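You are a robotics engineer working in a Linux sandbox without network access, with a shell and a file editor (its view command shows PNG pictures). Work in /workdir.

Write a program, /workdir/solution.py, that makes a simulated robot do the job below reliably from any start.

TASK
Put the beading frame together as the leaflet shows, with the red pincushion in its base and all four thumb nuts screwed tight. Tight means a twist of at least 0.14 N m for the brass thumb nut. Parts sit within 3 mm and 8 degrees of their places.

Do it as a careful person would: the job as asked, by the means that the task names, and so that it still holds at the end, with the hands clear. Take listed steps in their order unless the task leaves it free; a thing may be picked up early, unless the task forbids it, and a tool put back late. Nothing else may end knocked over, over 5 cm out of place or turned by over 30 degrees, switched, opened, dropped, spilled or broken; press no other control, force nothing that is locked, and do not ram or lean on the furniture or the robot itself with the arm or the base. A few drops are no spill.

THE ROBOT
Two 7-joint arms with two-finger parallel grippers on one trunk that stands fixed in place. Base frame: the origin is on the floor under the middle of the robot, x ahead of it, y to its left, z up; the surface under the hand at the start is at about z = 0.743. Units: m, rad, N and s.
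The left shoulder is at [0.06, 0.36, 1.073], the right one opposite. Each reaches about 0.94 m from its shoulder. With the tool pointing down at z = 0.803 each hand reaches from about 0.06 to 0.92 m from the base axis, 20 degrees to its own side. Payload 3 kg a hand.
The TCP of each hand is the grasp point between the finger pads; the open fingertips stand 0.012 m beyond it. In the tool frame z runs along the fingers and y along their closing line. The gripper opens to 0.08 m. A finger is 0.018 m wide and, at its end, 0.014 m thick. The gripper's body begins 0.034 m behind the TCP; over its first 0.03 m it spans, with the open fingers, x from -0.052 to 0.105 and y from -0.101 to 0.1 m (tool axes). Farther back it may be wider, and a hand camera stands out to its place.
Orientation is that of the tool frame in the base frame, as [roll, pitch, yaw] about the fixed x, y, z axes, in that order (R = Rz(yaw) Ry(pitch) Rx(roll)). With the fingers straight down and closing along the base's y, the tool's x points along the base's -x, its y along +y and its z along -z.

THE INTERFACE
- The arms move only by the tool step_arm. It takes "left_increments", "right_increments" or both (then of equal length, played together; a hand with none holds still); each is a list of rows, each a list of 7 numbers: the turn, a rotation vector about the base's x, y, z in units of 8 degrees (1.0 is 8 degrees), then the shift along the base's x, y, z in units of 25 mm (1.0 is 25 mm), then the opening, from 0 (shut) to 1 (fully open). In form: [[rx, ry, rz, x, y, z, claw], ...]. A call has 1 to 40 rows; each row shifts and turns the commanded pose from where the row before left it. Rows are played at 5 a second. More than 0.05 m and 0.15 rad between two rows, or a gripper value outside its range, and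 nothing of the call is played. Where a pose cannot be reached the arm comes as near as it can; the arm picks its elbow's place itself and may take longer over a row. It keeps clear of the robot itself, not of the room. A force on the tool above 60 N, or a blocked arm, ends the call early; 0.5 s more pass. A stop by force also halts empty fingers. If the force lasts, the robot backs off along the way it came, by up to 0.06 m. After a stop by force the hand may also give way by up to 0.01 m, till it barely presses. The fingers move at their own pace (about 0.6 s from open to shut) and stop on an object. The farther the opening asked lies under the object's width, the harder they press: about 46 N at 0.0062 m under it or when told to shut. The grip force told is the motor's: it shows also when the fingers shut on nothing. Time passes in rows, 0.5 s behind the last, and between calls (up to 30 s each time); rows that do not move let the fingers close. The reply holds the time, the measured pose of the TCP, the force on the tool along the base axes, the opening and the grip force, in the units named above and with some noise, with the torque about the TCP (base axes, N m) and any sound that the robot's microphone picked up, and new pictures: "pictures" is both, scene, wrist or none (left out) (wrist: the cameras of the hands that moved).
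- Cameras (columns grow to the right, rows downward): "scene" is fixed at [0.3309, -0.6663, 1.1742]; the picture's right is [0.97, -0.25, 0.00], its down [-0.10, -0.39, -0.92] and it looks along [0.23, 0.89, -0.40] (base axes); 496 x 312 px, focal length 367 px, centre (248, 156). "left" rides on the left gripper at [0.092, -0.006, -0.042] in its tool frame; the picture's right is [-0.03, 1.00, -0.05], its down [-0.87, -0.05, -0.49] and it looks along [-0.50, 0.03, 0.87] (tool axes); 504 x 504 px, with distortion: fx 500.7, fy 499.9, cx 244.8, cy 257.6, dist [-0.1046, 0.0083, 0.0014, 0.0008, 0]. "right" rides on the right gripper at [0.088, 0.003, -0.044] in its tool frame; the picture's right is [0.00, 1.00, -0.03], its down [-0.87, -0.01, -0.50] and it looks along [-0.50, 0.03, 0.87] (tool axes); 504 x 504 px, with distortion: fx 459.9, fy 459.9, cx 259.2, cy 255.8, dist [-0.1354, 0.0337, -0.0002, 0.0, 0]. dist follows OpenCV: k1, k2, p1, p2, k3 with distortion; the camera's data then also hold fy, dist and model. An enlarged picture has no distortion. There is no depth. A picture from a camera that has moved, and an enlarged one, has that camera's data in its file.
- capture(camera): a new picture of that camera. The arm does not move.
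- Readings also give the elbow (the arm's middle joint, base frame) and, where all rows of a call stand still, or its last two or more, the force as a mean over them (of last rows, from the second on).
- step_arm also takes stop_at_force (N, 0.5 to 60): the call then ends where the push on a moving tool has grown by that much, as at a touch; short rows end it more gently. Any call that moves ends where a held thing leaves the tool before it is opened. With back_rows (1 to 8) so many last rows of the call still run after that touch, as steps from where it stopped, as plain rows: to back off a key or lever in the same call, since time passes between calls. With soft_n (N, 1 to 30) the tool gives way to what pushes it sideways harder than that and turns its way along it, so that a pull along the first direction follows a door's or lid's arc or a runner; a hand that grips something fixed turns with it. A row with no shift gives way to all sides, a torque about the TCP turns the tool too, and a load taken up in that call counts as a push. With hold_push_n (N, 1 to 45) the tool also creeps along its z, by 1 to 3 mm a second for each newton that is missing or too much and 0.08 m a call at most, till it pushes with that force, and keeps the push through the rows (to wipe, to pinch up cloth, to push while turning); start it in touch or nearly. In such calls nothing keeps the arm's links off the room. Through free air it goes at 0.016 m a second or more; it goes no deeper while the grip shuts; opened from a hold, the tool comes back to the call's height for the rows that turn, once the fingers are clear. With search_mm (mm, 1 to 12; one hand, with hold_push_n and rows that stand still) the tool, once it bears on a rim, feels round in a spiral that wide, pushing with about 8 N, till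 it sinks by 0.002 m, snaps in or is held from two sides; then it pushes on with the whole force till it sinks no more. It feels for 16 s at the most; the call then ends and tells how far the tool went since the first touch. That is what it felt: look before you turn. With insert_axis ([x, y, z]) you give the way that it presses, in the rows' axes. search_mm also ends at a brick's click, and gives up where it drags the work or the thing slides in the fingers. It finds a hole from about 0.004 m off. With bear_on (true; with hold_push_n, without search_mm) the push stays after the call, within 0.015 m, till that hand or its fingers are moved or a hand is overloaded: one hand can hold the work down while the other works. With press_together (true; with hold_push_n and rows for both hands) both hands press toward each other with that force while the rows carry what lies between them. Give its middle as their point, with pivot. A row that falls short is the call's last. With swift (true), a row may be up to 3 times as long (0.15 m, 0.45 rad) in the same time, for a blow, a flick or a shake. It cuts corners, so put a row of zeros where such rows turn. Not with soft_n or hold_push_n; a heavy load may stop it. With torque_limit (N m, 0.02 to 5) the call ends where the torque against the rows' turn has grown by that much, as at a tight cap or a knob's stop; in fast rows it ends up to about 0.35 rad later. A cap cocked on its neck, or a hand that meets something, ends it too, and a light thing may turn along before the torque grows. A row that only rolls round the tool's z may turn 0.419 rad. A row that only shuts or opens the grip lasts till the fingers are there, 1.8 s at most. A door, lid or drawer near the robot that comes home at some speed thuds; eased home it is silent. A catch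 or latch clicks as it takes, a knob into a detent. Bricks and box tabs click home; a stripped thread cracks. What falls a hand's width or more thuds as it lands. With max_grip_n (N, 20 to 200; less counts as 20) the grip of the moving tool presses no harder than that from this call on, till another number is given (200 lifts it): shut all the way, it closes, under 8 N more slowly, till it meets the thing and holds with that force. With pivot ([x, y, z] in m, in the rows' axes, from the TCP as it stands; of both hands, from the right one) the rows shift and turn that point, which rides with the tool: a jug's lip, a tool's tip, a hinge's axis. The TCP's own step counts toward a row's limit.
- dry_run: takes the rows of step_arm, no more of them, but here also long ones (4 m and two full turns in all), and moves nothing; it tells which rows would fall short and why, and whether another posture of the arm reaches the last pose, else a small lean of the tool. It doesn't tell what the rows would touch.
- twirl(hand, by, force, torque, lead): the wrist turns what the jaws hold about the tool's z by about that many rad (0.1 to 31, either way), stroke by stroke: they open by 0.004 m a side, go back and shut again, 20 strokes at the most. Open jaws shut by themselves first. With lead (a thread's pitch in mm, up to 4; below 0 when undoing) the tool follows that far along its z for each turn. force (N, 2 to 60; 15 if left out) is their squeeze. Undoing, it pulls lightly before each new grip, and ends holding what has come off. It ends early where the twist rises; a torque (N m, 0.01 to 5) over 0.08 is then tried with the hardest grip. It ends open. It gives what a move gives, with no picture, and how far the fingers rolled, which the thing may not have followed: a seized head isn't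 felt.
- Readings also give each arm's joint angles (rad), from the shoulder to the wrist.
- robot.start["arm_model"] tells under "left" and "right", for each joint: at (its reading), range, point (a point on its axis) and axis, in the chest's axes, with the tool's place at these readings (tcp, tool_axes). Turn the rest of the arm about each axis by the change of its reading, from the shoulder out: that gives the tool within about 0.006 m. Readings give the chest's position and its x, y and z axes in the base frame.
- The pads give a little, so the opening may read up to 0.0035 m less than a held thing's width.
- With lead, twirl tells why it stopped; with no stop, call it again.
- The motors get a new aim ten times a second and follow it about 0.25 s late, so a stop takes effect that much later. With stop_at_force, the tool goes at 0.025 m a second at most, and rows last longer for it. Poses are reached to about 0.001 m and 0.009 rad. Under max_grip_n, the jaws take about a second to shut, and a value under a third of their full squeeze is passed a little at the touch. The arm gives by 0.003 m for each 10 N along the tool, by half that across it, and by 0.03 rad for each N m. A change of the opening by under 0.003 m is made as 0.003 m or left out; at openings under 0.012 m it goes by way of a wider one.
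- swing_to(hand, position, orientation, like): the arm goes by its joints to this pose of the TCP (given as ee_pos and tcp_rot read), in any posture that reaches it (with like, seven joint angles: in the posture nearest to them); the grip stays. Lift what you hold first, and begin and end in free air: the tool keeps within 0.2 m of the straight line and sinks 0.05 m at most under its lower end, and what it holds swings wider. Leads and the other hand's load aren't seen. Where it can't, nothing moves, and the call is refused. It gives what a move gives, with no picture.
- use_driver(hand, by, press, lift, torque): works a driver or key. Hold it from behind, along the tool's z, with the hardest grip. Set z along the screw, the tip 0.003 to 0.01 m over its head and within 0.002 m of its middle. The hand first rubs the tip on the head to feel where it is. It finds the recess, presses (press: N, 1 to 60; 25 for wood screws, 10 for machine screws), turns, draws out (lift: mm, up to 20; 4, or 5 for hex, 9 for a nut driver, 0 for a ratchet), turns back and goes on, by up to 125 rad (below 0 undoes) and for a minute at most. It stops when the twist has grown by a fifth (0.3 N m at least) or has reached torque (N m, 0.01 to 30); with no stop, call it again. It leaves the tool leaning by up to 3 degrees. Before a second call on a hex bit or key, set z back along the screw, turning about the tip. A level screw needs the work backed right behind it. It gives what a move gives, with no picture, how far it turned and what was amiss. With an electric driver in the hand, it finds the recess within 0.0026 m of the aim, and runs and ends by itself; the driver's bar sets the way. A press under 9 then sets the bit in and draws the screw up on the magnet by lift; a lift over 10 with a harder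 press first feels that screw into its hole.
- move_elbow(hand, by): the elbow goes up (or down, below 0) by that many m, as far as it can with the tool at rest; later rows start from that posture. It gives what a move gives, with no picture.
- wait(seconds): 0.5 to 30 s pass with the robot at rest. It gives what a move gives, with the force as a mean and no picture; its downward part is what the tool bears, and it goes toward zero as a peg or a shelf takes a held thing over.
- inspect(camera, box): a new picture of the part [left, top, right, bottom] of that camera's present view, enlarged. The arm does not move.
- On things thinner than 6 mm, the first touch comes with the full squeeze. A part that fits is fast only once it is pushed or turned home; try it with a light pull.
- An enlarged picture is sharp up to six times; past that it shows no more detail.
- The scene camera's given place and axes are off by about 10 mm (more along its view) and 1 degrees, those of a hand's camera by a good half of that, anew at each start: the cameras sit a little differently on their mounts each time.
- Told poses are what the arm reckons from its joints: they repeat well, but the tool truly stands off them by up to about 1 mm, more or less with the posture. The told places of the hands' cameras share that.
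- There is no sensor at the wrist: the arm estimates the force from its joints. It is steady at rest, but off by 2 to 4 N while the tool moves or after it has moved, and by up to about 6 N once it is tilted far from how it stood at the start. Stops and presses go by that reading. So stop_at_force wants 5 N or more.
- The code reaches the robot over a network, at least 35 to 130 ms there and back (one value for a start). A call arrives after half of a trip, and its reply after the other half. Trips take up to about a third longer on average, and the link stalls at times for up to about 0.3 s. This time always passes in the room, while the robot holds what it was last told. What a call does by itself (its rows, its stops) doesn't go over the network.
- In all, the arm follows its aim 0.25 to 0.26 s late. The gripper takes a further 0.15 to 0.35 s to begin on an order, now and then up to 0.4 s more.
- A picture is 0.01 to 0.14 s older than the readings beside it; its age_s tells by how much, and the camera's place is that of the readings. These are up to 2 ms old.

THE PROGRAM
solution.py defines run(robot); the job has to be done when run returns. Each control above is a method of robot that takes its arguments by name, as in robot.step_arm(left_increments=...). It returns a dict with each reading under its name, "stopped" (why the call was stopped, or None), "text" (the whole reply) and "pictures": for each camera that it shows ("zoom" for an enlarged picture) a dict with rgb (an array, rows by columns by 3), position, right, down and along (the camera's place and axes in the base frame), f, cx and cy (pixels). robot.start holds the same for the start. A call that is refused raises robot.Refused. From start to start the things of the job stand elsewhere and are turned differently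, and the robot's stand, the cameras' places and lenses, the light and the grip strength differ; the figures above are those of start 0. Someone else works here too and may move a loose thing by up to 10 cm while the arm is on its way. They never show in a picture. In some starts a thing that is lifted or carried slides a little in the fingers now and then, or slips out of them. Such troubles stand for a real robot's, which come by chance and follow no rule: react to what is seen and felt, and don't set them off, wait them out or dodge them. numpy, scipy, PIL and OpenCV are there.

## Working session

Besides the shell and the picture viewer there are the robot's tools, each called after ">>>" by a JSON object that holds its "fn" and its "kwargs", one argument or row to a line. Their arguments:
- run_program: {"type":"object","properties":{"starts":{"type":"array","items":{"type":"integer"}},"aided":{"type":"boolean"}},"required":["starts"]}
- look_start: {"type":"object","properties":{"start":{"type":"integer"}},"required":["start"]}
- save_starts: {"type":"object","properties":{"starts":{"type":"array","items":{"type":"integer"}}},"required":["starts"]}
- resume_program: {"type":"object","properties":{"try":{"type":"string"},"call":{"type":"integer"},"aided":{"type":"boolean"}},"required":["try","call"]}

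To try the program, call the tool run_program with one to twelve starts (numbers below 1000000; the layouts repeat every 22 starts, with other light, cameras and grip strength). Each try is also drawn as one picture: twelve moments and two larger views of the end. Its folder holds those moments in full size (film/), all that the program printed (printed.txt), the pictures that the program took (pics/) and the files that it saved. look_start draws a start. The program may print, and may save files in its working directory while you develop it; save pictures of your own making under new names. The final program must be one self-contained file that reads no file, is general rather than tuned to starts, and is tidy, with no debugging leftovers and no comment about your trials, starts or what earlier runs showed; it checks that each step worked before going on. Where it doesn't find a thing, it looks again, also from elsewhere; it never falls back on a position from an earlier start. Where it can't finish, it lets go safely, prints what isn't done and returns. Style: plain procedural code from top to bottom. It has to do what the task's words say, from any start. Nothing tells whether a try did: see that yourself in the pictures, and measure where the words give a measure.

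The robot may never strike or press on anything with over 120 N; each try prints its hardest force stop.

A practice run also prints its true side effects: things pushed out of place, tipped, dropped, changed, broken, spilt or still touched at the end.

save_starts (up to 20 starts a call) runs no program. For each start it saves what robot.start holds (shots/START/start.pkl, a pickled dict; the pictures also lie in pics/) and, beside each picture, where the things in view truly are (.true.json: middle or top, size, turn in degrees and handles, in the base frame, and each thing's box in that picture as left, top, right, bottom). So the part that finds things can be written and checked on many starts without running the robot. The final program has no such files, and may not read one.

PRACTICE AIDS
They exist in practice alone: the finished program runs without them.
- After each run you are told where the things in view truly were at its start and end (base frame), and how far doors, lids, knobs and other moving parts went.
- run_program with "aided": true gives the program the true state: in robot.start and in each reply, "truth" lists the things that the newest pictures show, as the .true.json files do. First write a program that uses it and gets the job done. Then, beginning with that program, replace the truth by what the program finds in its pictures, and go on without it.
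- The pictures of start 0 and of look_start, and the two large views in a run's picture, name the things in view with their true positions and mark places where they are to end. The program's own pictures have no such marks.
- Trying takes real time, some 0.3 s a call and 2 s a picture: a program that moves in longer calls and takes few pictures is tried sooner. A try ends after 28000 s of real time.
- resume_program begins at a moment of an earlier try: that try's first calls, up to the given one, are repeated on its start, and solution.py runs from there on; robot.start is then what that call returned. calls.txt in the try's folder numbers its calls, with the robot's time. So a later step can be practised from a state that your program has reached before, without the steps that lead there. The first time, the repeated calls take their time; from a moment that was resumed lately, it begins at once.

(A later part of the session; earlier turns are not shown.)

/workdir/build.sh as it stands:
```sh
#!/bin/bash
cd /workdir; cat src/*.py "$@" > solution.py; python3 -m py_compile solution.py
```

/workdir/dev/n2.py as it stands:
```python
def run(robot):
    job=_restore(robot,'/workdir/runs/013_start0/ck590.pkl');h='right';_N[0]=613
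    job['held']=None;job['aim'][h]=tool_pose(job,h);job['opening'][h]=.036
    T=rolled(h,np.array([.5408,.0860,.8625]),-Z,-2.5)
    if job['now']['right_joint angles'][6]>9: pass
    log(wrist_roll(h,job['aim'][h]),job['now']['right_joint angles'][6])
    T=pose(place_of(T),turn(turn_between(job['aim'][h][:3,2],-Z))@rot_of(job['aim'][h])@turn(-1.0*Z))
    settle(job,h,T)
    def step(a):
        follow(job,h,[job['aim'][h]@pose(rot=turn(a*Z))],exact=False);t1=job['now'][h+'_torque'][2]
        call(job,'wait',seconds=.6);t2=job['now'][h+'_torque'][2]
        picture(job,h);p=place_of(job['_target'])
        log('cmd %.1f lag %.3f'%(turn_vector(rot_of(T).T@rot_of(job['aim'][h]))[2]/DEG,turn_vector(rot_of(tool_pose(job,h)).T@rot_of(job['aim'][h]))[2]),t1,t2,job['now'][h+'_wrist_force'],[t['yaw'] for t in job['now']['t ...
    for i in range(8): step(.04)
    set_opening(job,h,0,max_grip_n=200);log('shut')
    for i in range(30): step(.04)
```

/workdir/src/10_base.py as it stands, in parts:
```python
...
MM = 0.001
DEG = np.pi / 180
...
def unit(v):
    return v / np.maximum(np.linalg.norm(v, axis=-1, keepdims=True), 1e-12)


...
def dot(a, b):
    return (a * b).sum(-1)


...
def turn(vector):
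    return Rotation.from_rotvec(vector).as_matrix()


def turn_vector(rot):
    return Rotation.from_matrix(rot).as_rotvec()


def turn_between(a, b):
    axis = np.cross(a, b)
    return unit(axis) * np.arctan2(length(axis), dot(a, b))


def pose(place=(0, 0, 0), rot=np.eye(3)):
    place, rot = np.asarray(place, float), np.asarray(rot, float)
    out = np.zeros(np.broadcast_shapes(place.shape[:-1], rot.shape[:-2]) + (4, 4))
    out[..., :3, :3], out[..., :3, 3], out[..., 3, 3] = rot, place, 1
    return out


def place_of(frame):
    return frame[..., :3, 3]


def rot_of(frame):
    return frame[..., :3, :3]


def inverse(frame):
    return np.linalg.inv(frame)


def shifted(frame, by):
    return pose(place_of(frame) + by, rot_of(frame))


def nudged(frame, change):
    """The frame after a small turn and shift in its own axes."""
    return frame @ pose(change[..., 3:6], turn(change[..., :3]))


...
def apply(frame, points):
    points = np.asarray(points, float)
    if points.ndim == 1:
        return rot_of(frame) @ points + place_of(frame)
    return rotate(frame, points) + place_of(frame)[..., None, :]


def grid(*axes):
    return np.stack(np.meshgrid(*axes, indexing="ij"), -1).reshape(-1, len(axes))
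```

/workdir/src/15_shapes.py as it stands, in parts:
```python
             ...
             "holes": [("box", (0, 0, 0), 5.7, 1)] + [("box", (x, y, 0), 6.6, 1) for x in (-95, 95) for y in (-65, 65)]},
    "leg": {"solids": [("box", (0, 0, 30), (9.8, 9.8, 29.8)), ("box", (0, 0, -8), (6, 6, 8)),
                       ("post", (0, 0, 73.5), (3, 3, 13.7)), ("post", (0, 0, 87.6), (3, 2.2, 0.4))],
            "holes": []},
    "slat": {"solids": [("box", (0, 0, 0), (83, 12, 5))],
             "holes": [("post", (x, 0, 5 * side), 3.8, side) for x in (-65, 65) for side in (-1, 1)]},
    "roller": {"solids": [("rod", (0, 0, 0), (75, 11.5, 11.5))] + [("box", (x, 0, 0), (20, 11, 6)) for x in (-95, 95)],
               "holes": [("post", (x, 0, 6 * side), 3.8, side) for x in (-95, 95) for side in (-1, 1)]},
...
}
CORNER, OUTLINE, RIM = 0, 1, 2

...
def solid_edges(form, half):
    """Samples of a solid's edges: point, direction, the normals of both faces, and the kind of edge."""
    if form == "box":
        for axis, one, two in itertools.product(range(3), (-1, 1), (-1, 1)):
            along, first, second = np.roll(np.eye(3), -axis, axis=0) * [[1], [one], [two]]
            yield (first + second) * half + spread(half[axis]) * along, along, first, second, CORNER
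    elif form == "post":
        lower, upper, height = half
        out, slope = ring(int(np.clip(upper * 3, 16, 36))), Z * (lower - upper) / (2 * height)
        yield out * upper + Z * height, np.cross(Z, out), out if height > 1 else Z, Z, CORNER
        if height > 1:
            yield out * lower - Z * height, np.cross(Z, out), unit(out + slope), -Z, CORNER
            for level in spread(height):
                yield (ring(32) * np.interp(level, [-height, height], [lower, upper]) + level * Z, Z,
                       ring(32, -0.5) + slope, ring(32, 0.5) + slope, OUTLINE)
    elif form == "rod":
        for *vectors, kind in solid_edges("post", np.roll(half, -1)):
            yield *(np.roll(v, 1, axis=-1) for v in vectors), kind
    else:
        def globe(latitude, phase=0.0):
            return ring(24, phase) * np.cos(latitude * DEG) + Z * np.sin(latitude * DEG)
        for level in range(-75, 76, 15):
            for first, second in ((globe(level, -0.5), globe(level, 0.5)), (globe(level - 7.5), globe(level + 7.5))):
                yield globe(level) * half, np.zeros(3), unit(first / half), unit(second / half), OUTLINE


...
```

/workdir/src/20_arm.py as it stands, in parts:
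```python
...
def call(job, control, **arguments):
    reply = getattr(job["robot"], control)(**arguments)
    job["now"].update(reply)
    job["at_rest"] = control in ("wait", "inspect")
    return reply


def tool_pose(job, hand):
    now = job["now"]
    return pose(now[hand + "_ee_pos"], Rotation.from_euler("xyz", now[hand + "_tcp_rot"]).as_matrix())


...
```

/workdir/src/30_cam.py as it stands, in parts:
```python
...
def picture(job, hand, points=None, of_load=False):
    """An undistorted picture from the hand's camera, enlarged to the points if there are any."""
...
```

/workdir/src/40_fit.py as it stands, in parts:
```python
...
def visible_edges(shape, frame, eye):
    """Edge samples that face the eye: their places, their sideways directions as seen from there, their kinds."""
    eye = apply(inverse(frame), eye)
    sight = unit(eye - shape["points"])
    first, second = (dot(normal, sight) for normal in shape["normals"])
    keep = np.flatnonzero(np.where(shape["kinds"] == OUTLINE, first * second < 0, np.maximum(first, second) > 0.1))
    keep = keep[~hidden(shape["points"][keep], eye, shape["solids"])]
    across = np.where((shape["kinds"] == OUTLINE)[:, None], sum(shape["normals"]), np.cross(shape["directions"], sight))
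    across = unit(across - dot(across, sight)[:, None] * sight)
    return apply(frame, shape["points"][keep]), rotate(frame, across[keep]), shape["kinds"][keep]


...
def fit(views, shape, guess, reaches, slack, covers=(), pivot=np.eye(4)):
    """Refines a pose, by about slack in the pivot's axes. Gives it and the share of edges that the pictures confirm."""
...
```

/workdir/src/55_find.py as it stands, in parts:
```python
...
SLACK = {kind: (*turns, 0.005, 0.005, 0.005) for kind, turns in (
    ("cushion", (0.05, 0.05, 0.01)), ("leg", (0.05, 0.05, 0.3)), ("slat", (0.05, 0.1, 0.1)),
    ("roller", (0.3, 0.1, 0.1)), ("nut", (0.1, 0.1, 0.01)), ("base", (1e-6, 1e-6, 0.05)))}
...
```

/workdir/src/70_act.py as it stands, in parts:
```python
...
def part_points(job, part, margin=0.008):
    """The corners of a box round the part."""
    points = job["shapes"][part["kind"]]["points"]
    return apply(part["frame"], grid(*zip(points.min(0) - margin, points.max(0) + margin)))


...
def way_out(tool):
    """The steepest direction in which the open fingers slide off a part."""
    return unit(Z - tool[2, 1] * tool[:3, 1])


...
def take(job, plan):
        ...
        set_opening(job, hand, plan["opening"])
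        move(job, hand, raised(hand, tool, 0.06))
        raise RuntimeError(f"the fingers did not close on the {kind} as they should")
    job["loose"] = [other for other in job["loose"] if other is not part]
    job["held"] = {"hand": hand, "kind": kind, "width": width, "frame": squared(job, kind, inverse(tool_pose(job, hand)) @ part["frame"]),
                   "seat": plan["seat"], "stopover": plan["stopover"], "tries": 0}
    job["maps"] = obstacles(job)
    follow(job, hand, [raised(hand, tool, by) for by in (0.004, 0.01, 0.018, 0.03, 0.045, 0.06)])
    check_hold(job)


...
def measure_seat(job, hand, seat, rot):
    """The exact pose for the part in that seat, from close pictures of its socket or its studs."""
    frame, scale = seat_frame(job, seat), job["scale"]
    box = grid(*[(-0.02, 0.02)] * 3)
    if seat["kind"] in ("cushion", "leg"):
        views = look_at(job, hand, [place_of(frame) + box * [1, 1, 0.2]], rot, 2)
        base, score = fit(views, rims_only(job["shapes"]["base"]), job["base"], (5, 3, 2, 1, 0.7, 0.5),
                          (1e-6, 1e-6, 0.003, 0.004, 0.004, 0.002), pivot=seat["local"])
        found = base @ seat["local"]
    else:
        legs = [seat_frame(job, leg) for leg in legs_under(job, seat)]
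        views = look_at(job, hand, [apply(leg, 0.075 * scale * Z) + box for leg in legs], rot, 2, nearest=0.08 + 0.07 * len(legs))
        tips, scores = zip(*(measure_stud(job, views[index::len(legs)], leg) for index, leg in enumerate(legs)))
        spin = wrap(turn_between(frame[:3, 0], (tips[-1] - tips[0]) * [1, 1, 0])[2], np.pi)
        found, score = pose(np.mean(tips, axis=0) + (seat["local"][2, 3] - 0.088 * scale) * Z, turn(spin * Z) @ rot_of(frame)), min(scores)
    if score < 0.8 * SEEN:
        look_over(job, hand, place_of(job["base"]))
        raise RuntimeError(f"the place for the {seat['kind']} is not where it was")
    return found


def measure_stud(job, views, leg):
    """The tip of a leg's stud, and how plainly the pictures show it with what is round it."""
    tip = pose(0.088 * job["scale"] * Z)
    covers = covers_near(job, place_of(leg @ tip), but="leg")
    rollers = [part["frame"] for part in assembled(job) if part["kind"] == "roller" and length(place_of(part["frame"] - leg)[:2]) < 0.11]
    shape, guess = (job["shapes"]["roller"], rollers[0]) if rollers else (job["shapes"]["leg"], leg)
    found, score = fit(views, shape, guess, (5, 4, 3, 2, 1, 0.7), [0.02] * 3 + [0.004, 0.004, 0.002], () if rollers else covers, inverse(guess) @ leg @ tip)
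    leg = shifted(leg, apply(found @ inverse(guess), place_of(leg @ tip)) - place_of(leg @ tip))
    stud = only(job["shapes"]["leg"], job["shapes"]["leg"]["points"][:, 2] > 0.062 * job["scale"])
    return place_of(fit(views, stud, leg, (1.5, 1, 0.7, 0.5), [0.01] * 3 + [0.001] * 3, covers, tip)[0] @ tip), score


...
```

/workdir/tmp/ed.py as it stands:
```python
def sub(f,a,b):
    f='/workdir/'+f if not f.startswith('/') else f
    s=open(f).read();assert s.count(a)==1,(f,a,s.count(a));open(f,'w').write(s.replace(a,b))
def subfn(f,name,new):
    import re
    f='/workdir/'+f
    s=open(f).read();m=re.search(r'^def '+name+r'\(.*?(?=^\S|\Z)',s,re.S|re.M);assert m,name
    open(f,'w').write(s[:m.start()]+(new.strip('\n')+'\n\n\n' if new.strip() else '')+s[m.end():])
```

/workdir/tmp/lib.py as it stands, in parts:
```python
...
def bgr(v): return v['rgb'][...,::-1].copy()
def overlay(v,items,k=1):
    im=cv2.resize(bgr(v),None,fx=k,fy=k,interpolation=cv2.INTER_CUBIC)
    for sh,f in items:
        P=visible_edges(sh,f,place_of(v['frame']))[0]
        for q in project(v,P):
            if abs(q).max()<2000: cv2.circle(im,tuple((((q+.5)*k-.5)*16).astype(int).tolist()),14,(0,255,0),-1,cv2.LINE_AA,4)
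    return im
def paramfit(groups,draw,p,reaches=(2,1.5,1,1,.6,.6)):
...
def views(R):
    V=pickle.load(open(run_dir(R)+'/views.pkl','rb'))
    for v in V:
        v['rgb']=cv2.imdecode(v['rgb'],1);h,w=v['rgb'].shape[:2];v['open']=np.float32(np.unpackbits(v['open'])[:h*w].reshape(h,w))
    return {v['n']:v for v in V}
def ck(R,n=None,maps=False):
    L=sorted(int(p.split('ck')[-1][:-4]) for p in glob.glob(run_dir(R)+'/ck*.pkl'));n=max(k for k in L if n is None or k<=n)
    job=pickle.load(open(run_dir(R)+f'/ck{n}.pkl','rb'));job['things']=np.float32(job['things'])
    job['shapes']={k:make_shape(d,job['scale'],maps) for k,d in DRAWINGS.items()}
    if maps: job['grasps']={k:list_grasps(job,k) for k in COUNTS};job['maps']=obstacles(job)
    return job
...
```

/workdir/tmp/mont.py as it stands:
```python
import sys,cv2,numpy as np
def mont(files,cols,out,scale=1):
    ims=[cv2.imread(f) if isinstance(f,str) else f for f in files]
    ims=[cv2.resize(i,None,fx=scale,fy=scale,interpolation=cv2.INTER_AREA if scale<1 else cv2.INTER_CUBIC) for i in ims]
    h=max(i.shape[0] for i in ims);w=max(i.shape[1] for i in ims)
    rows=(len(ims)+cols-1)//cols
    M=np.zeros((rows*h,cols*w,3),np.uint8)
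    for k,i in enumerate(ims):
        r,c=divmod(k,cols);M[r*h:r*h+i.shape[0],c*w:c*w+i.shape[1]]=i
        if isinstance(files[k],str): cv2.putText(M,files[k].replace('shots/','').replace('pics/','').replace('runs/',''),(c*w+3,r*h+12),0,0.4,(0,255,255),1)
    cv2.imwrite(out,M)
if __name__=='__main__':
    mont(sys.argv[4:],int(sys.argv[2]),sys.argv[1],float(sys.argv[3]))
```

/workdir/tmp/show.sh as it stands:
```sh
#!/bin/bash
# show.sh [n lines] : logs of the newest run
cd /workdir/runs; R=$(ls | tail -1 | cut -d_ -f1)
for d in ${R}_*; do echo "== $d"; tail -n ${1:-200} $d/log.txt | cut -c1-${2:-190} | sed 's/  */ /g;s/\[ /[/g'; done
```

```bash
cd /workdir && tmp/show.sh 100 330
```

```text
== 015_start0
613 -0.6407103167812955 -0.508
622 cmd 2.4 lag 0.003 -0.07 -0.08 [0.4, -1.4, 0.0] [161.0, 144.0, -106.0]
625 cmd 4.7 lag 0.003 -0.02 -0.03 [0.4, -0.7, 0.8] [161.0, 144.0, -106.0]
628 cmd 7.0 lag 0.003 0.06 0.06 [-0.6, -1.0, -0.4] [161.0, 144.0, -106.0]
631 cmd 9.3 lag 0.004 0.01 0.0 [0.2, -1.0, -0.3] [161.0, 144.0, -106.0]
634 cmd 11.6 lag 0.004 -0.01 -0.02 [-0.1, -1.0, 1.2] [161.0, 144.0, -106.0]
637 cmd 13.9 lag 0.002 -0.05 -0.06 [-0.2, -0.7, 0.6] [161.0, 144.0, -106.0]
640 cmd 16.1 lag 0.001 -0.15 -0.15 [-0.2, -2.5, -0.4] [161.0, 144.0, -106.0]
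643 cmd 18.4 lag 0.002 -0.11 -0.11 [0.9, -1.7, -0.5] [161.0, 144.0, -106.0]
644 shut
647 cmd 20.7 lag 0.006 -0.11 -0.11 [-1.2, -1.3, -0.1] [159.0, 142.0, -106.0]
650 cmd 23.0 lag 0.009 0.13 0.11 [0.5, -0.9, 0.0] [157.0, 140.0, -106.0]
653 cmd 25.3 lag 0.014 0.44 0.43 [-0.4, -1.1, -0.1] [155.0, 138.0, -106.0]
656 cmd 27.6 lag 0.016 0.51 0.49 [0.1, 0.0, 1.2] [154.0, 138.0, -106.0]
659 cmd 29.9 lag 0.018 0.52 0.53 [0.2, -1.3, 0.4] [154.0, 137.0, -106.0]
662 cmd 32.2 lag 0.017 0.55 0.54 [2.0, -0.9, 1.2] [154.0, 137.0, -106.0]
665 cmd 34.5 lag 0.017 0.54 0.55 [1.2, -1.0, 0.5] [153.0, 137.0, -106.0]
668 cmd 36.8 lag 0.022 0.61 0.6 [1.7, 0.3, -0.4] [154.0, 137.0, -106.0]
671 cmd 39.1 lag 0.018 0.52 0.54 [0.8, 0.1, 0.9] [154.0, 137.0, -106.0]
674 cmd 41.4 lag 0.016 0.36 0.39 [0.3, -1.4, -0.4] [154.0, 138.0, -106.0]
677 cmd 43.7 lag 0.014 0.46 0.46 [0.0, -0.8, 0.3] [154.0, 138.0, -106.0]
680 cmd 45.9 lag 0.011 0.44 0.44 [0.6, -1.0, -1.0] [155.0, 138.0, -106.0]
683 cmd 48.2 lag 0.014 0.5 0.5 [0.3, -1.2, 0.3] [155.0, 139.0, -106.0]
686 cmd 50.5 lag 0.014 0.35 0.35 [-0.6, -1.5, 0.0] [155.0, 138.0, -106.0]
689 cmd 52.8 lag 0.012 0.51 0.49 [-0.1, -1.4, 0.6] [154.0, 138.0, -106.0]
692 cmd 55.1 lag 0.015 0.49 0.51 [0.2, -0.8, 0.4] [154.0, 137.0, -106.0]
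695 cmd 57.4 lag 0.017 0.59 0.6 [0.0, -0.1, -0.6] [154.0, 137.0, -106.0]
698 cmd 59.7 lag 0.014 0.52 0.51 [0.2, -2.8, 0.8] [154.0, 138.0, -106.0]
701 cmd 62.0 lag 0.015 0.52 0.49 [0.7, -1.3, 0.6] [154.0, 138.0, -106.0]
704 cmd 64.3 lag 0.017 0.56 0.55 [0.3, -0.7, 0.8] [154.0, 138.0, -106.0]
707 cmd 66.6 lag 0.011 0.48 0.44 [0.3, -0.4, 2.1] [155.0, 139.0, -106.0]
710 cmd 68.9 lag 0.009 0.44 0.47 [-1.1, -0.4, 0.2] [155.0, 138.0, -106.0]
713 cmd 71.2 lag 0.014 0.32 0.32 [-0.1, -1.7, 3.6] [154.0, 138.0, -106.0]
716 cmd 73.4 lag 0.020 0.47 0.45 [0.0, -2.1, 3.4] [154.0, 138.0, -106.0]
719 cmd 75.7 lag 0.018 0.49 0.5 [1.3, -0.7, 3.8] [154.0, 137.0, -106.0]
722 cmd 78.0 lag 0.023 0.61 0.59 [0.6, -0.3, 2.6] [154.0, 137.0, -106.0]
725 cmd 80.3 lag 0.023 0.77 0.78 [0.3, -0.8, 2.4] [153.0, 137.0, -106.0]
728 cmd 82.6 lag 0.020 0.58 0.58 [-0.4, -1.5, 3.2] [154.0, 137.0, -106.0]
731 cmd 84.9 lag 0.015 0.39 0.39 [-0.1, -0.6, 3.5] [154.0, 137.0, -106.0]
734 cmd 87.2 lag 0.017 0.32 0.31 [0.3, -0.9, 3.9] [154.0, 138.0, -106.0]
```

```bash
cd /workdir && python3 - <<'E'
s=open('dev/n2.py').read()
s=s.replace("    for i in range(8): step(.04)\n","").replace("    for i in range(30): step(.04)","    for i in range(22): step(-.04)\n    for i in range(30): step(.04)")
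s=s.replace(",t1,t2,job['now'][h+'_wrist_force'],",",t2,")
open('dev/n2.py','w').write(s)
E
./build.sh dev/log.py dev/n2.py
```

```text
(no output)
```

>>> {"fn": "resume_program", "kwargs": {
  "try": "014_start0",
  "call": 613,
  "aided": true
}}

```text
start 0: the program ran to its end; ended at 1148 s after 163 calls; force stops 0; side effects: frame nut is still touched; picture: runs/016_start0/film.png
truly, at the start (base frame, m): red pincushion middle [0.76, -0.07, 0.766], turned 88.0 degrees; frame leg middle [0.702, -0.054, 0.796], turned 71.0 degrees; frame leg middle [0.685, -0.103, 0.796], turned 157.0 degrees; frame leg middle [0.652, -0.037, 0.796], turned 174.0 degrees; frame leg middle [0.635, -0.086, 0.796], turned 71.0 degrees; side slat middle [0.535, 0.36, 0.767], turned 92.0 degrees; taped roller middle [0.552, 0.452, 0.772], turned -174.0 degrees; side slat middle [0.551, 0.411, 0.767], turned 95.0 degrees; taped roller middle [0.544, 0.505, 0.772], turned 4.0 degrees; brass thumb nut middle [0.48, 0.132, 0.75], turned -179.0 degrees; brass thumb nut middle [0.535, -0.239, 0.75], turned 47.0 degrees; brass thumb nut middle [0.478, -0.137, 0.75], turned -8.0 degrees; brass thumb nut middle [0.706, -0.192, 0.759], turned 176.0 degrees; leg block middle [0.636, -0.059, 0.753], turned -109.0 degrees; nut board middle [0.655, -0.215, 0.748], turned -93.0 degrees; spray bottle middle [0.895, -0.238, 0.878], turned -68.0 degrees
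truly, at the end (base frame, m): red pincushion middle [0.624, 0.155, 0.776], turned 101.0 degrees; frame leg middle [0.589, 0.256, 0.802], turned -15.0 degrees; frame leg middle [0.658, 0.053, 0.802], turned 166.0 degrees; frame leg middle [0.541, 0.086, 0.802], turned 155.0 degrees; frame leg middle [0.706, 0.224, 0.802], turned 74.0 degrees; side slat middle [0.648, 0.24, 0.828], turned 74.0 degrees; taped roller middle [0.565, 0.172, 0.838], turned 74.0 degrees; side slat middle [0.599, 0.07, 0.828], turned 75.0 degrees; taped roller middle [0.681, 0.139, 0.838], turned 74.0 degrees; brass thumb nut middle [0.48, 0.132, 0.75], turned -179.0 degrees; brass thumb nut middle [0.535, -0.239, 0.75], turned 47.0 degrees; brass thumb nut middle [0.478, -0.137, 0.75], turned -8.0 degrees; brass thumb nut middle [0.541, 0.086, 0.851], turned 138.0 degrees; beading frame base middle [0.623, 0.155, 0.755], turned -106.0 degrees; leg block middle [0.634, -0.058, 0.753], turned -109.0 degrees; nut board middle [0.655, -0.215, 0.748], turned -93.0 degrees
```

```bash
cd /workdir && tmp/show.sh 100 330 | cut -d' ' -f3- | sed 's/, -106.0//;s/\.0\([],]\)/\1/g' | paste - - -
```

```text
	-0.508	
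-2.1 lag -0.005 0.08 [163, 147]	-4.4 lag -0.003 0.01 [165, 149]	-6.7 lag -0.005 -0.08 [168, 151]
-9.0 lag -0.006 -0.05 [170, 153]	-11.3 lag -0.006 -0.14 [171, 156]	-13.6 lag -0.006 -0.1 [171, 158]
-15.9 lag -0.004 -0.07 [171, 160]	-18.1 lag -0.006 -0.22 [170, 163]	-20.4 lag -0.004 -0.24 [170, 165]
-22.7 lag -0.004 -0.12 [170, 167]	-25.0 lag -0.004 0.01 [170, 170]	-27.3 lag -0.007 -0.13 [169, 172]
-29.6 lag -0.005 -0.1 [169, 174]	-31.9 lag -0.007 -0.03 [169, 176]	-34.2 lag -0.007 0.06 [169, 179]
-36.5 lag -0.006 -0.03 [168, -179]	-38.8 lag -0.000 0.07 [168, -176]	-41.1 lag -0.004 0.1 [168, -174]
-43.4 lag -0.003 -0.14 [168, -172]	-45.6 lag -0.002 -0.19 [168, -170]	-47.9 lag -0.007 0.05 [168, -168]
-50.2 lag -0.007 0.07 [168, -165]	-47.9 lag -0.003 -0.03 [166, -167]	-45.6 lag -0.002 -0.04 [164, -170]
-43.4 lag -0.003 0.03 [162, -172]	-41.1 lag -0.003 -0.1 [160, -174]	-38.8 lag -0.001 0.02 [160, -176]
-36.5 lag -0.001 0.12 [160, -179]	-34.2 lag -0.000 0.07 [160, 179]	-31.9 lag -0.001 0.01 [160, 177]
-29.6 lag -0.000 -0.03 [160, 174]	-27.3 lag -0.000 -0.01 [160, 172]	-25.0 lag -0.002 0.0 [160, 170]
-22.7 lag 0.002 0.04 [160, 168]	-20.4 lag -0.002 -0.05 [159, 165]	-18.1 lag 0.005 -0.04 [159, 163]
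-15.9 lag 0.001 -0.01 [159, 161]	-13.6 lag -0.001 0.11 [159, 158]	-11.3 lag 0.006 0.03 [159, 156]
-9.0 lag 0.002 0.15 [158, 154]	-6.7 lag 0.002 0.1 [158, 152]	-4.4 lag -0.000 0.2 [158, 149]
-2.1 lag 0.005 0.05 [158, 147]	0.2 lag 0.005 -0.05 [158, 145]	2.5 lag 0.003 0.1 [158, 143]
4.8 lag 0.005 0.05 [157, 140]	7.1 lag 0.012 0.21 [155, 139]	9.4 lag 0.015 0.19 [154, 138]
11.7 lag 0.018 0.36 [154, 137]	13.9 lag 0.013 0.35 [154, 138]	16.2 lag 0.011 0.44 [155, 138]
18.5 lag 0.015 0.37 [155, 138]		
```

```bash
cd /workdir
cd tmp && cat > e.py <<'E'
from ed import *
sub('src/15_shapes.py','CORNER, OUTLINE, RIM = 0, 1, 2','CORNER, OUTLINE, RIM, ROUNDED = 0, 1, 2, 3\nROUNDING = 0.95 * MM')
sub('src/15_shapes.py','along, first, second, CORNER','along, first, second, ROUNDED')
sub('src/40_fit.py','''    return apply(frame, shape["points"][keep]), rotate''','''    corner = sum(shape["normals"])
    out = np.where((first * second < 0)[:, None], across * np.sign(dot(across, corner))[:, None], unit(corner))
    points = shape["points"] + (shape["kinds"] == ROUNDED)[:, None] * ROUNDING * (out - corner)
    return apply(frame, points[keep]), rotate''')
E
python3 e.py; cat > a.py <<'E'
from lib import *
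import lib
np.set_printoptions(precision=2)
V=views('013_start0');job=ck('013_start0');s=job['scale'];N=sorted(V)
def groups(ns):
    G=[]
    for n in ns:
        v=V[n];h=v['held'];i=N.index(n);st=[V[k] for k in N[i-4:i]]
        f0=shifted(v['tool'],-.06*Z)@h['frame']
        f,sc=fit(st,job['shapes'][h['kind']],f0,(4,3,2,1,.7),SLACK[h['kind']])
        vv={**v,'frame':f@inverse(v['tool']@h['frame'])@v['frame']}
        g,_=fit([vv],job['shapes'][h['kind']],f,(2,1,.7,.5),[.002]*3+[.001,.001,1e-5],pivot=inverse(f)@pose(place_of(f),turn(turn_between(Z,place_of(f)-place_of(vv['frame'])))))
        vv['frame']=f@inverse(g)@vv['frame']
        G.append([st+[vv],f,s])
    return G
leg=lambda p:{"solids":[("box",(0,0,p[1]/2),(p[0],p[0],p[1]/2)),("box",(0,0,-p[3]/2+1),(p[2],p[2],p[3]/2+1)),("post",(0,0,(p[1]+p[4]-.8)/2),(3,3,(p[4]-.8-p[1])/2)),("post",(0,0,p[4]-.4),(3,2.2,.4))],"holes":[]}
print(paramfit(groups([170,217,269,320]),leg,[10,60,6,16,88]))
slat=lambda p:{"solids":[("box",(0,0,0),p[:3])],"holes":[("post",(x,0,p[2]*d),p[4],d) for x in(-p[3],p[3]) for d in(-1,1)]}
print(paramfit(groups([371,418]),slat,[83,12,5,65,3.8]))
rol=lambda p:{"solids":[("rod",(0,0,0),(p[0],p[1],p[1]))]+[("box",(x,0,0),p[3:6]) for x in(-p[2],p[2])],"holes":[("post",(x,0,p[5]*d),p[7],d) for x in(-p[6],p[6]) for d in(-1,1)]}
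print(paramfit(groups([469,523]),rol,[75,11.5,95,20,11,6,95,3.8]))
nut=lambda p:{"solids":[("post",(0,0,(p[1]+p[2])/2),(p[0],p[0],(p[2]-p[1])/2)),("post",(0,0,(7+p[2])/2),(p[0],p[3],(7-p[2])/2)),("post",(0,0,-5.25),(9,13,1.75))],"holes":[]}
print(paramfit(groups([574]),nut,[13.1,-3.5,6,12.05]))
E
python3 a.py
cat > b.py <<'E'
from lib import *
V=views('013_start0')
mont([bgr(V[n]) for n in(181,383,481,583,580,132)],3,'/tmp/m.png',1)
E
python3 b.py
```

```text
[ 9.92 60.33  5.97 15.65 88.82]
[83.13 12.14  5.01 65.04  3.85]
[75.56 11.51 95.31 19.94 11.09  5.7  95.04  3.84]
[13.06 -3.69  5.86 12.08]
```

View /tmp/m.png

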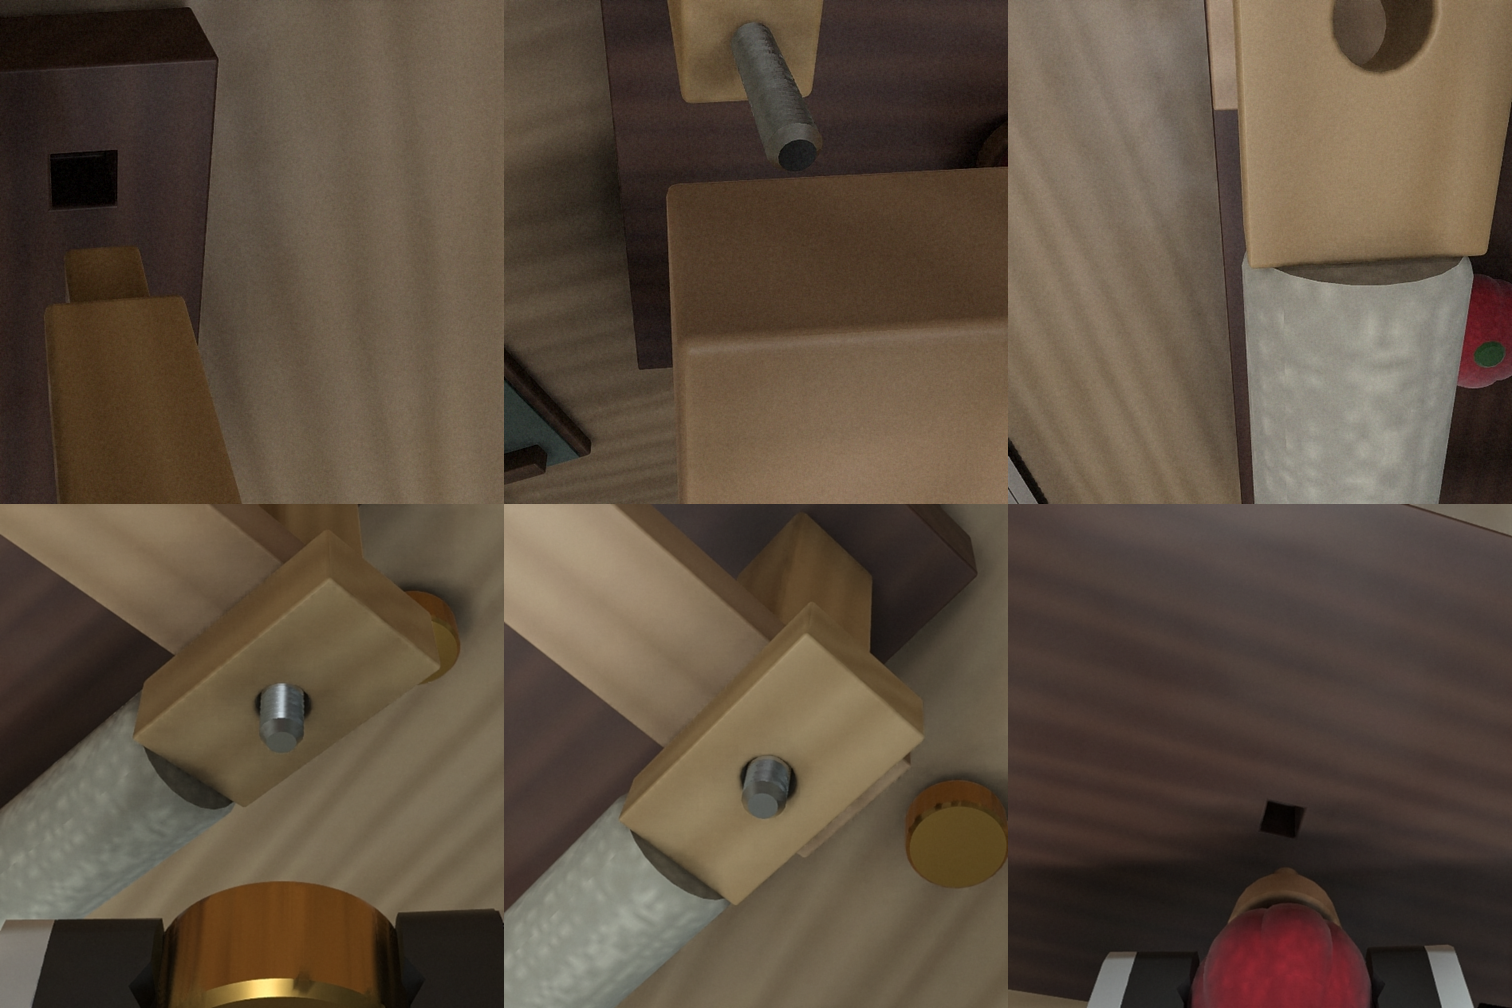

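```bash
cd /workdir/tmp && cat > e.py <<'E'
from ed import *
f='src/15_shapes.py'
sub(f,'(9.8, 9.8, 29.8)','(10, 10, 30)')
sub(f,'("box", (0, 0, -8), (6, 6, 8))','("box", (0, 0, -6.8), (6, 6, 8.8))')
sub(f,'("post", (0, 0, 73.5), (3, 3, 13.7)), ("post", (0, 0, 87.6), (3, 2.2, 0.4))','("post", (0, 0, 73.8), (3, 3, 13.8)), ("post", (0, 0, 88.2), (3, 1.9, 0.6))')
sub(f,'(83, 12, 5)','(83, 12.1, 5)')
sub(f,'(75, 11.5, 11.5)','(75.4, 11.5, 11.5)')
sub(f,'(20, 11, 6)','(20, 11.1, 6)')
sub(f,'ROUNDING = 0.95 * MM','ROUNDING = 0.95 * MM\nSTUD_TIP = 88.8 * MM')
f='src/70_act.py'
sub(f,'- 0.088 * scale','- STUD_TIP * scale');sub(f,'pose(0.088 *','pose(STUD_TIP *')
subfn(f,'check_hold','''
def fit_hold(job, view, tool, kind, frame):
    """A held part's pose in a picture. It has most likely sunk between the pads, but may also have turned."""
    shape, up = job["shapes"][kind], way_out(tool)
    pivot = inverse(frame) @ pose(place_of(tool), np.c_[np.cross(tool[:3, 1], up), tool[:3, 1], up])
    if kind == "roller":
        pivot[1:3, 3] = 0
    roll = 0.03 if kind == "roller" else 0.003
    trials = [(change, (2, 1.5, 1, 0.7, 0.5), (roll, 0.002, 0.005, 0.0001, 0.0006, 0.002), 5 * abs(change[5]))
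              for change in grid([0], [0], [0], [0], [0], np.arange(2.5, -11, -2.5) * MM)]
    trials += [(change, (5, 4, 3, 2, 1, 0.7, 0.5), (5 * roll, 0.1, 0.005, 0.001, 0.0006, 0.003), 0.13)
               for change in grid((-0.25, 0, 0.25) if kind == "roller" else [0], (-0.15, 0, 0.15), [0], [0], [0], (0, -0.004))]
    found = [(*fit([view], shape, nudged(frame @ pivot, change) @ inverse(pivot), reaches, slack, pivot=pivot), doubt)
             for change, reaches, slack, doubt in trials]
    return max(found, key=lambda result: result[1] - result[2])[:2]


def check_hold(job):
    """Measures how the part sits in the fingers, since it may have slid."""
    held, hand = job["held"], job["held"]["hand"]
    view = picture(job, hand, part_points(job, {**held, "frame": tool_pose(job, hand) @ held["frame"]}, 0.005), of_load=True)
    tool = tool_pose(job, hand)
    held["frame"] = inverse(tool) @ fit_hold(job, view, tool, held["kind"], tool @ held["frame"])[0]
''')
E
python3 e.py; cat > h1.py <<'E'
from lib import *
np.set_printoptions(precision=1)
V=views('013_start0');job=ck('013_start0')
for a,b in((121,132),(170,181),(217,229),(269,280),(320,331),(371,383),(418,429),(469,481),(523,535),(574,583)):
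  h=V[a]['held'];o=[]
  for n in(a,b):
    v=V[n];f0=v['tool']@h['frame'];f,s=fit_hold(job,v,v['tool'],h['kind'],f0);g=inverse(v['tool'])@f
    o+=[(place_of(g)-place_of(h['frame']))*1e3,turn_vector(rot_of(g)@rot_of(h['frame']).T)/DEG,round(s,2),'|']
  print(a,h['kind'],*o)
E
python3 h1.py
```

```text
121 cushion [-0.  0.  0.] [ 0. -0.  0.] 0.23 | [ 0.   0.1 -0.3] [-0. -0. -0.] 0.24 |
170 leg [-0.  -0.7 -0.8] [ 0.1 -0.  -0. ] 0.64 | [ 0.  -0.3 -0.5] [ 0. -0. -0.] 0.53 |
217 leg [0.  0.5 0.8] [-0.1  0.  -0. ] 0.82 | [-0.  -0.1  0.6] [-0.  0. -0.] 0.7 |
269 leg [ 0.1 -0.3  0.5] [ 0. -0. -0.] 0.63 | [ 2.1 -0.5  1.2] [ 0.3  1.8 -0. ] 0.59 |
320 leg [ 0.  -0.4 -0. ] [ 0.1  0.  -0. ] 0.71 | [ 0.  -0.5 -0.2] [ 0.  0. -0.] 0.66 |
371 slat [ 0.1 -0.2  0.6] [-0.   0.  -0.1] 0.81 | [ 0.1 -0.2  0.4] [-0.  -0.  -0.1] 0.78 |
418 slat [ 0.  -0.1  0.1] [-0.  0. -0.] 0.7 | [ 0.2 -0.1  1.4] [-0.  -0.  -0.1] 0.79 |
469 roller [ 0.  -0.2  0.1] [-0.5 -0.  -0.1] 0.54 | [ 0. -0.  0.] [-0.6 -0.  -0.1] 0.7 |
523 roller [-0.   0.  -0.4] [-5.  -0.2 -0.6] 0.6 | [ 0.1  0.1 -0.6] [-0.5 -0.  -0.1] 0.65 |
574 nut [0.5 0.2 0.2] [-0.   2.6  0. ] 0.8 | [0.5 0.1 0.3] [-0.   2.6  0. ] 0.79 |
```

```bash
cd /workdir/tmp && cat > a.py <<'E'
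from lib import *
V=views('013_start0');job=ck('013_start0');ims=[]
for a,n,dz in((269,280,.003),(170,181,0),(574,583,0),(121,132,0)):
    v=V[n];h=V[a]['held'];sh=job['shapes'][h['kind']];f=shifted(v['tool']@h['frame'],-dz*Z)
    f,s=fit([v],sh,f,(2,1.5,1,.7,.5),(.002,.002,.005,.0001,.0006,.002),pivot=inverse(f)@v['tool']);print(s,(place_of(inverse(v['tool'])@f)-place_of(h['frame']))*1e3)
    v['rgb']=np.uint8(255*(v['rgb']/255)**.6);im=overlay(v,[(sh,f)],2)
    ims.append(im[350:1008,0:700] if h['kind']=='leg' else im[350:,150:850])
mont(ims,2,'/tmp/m.png',1)
E
python3 a.py
```

```text
0.42762092687621606 [ 0.268 -0.01   3.284]
0.5242319037987926 [-0.005 -0.338 -0.511]
0.6244200905040852 [0.001 0.061 0.329]
0.23940424164247945 [-0.002  0.047 -0.25 ]
```

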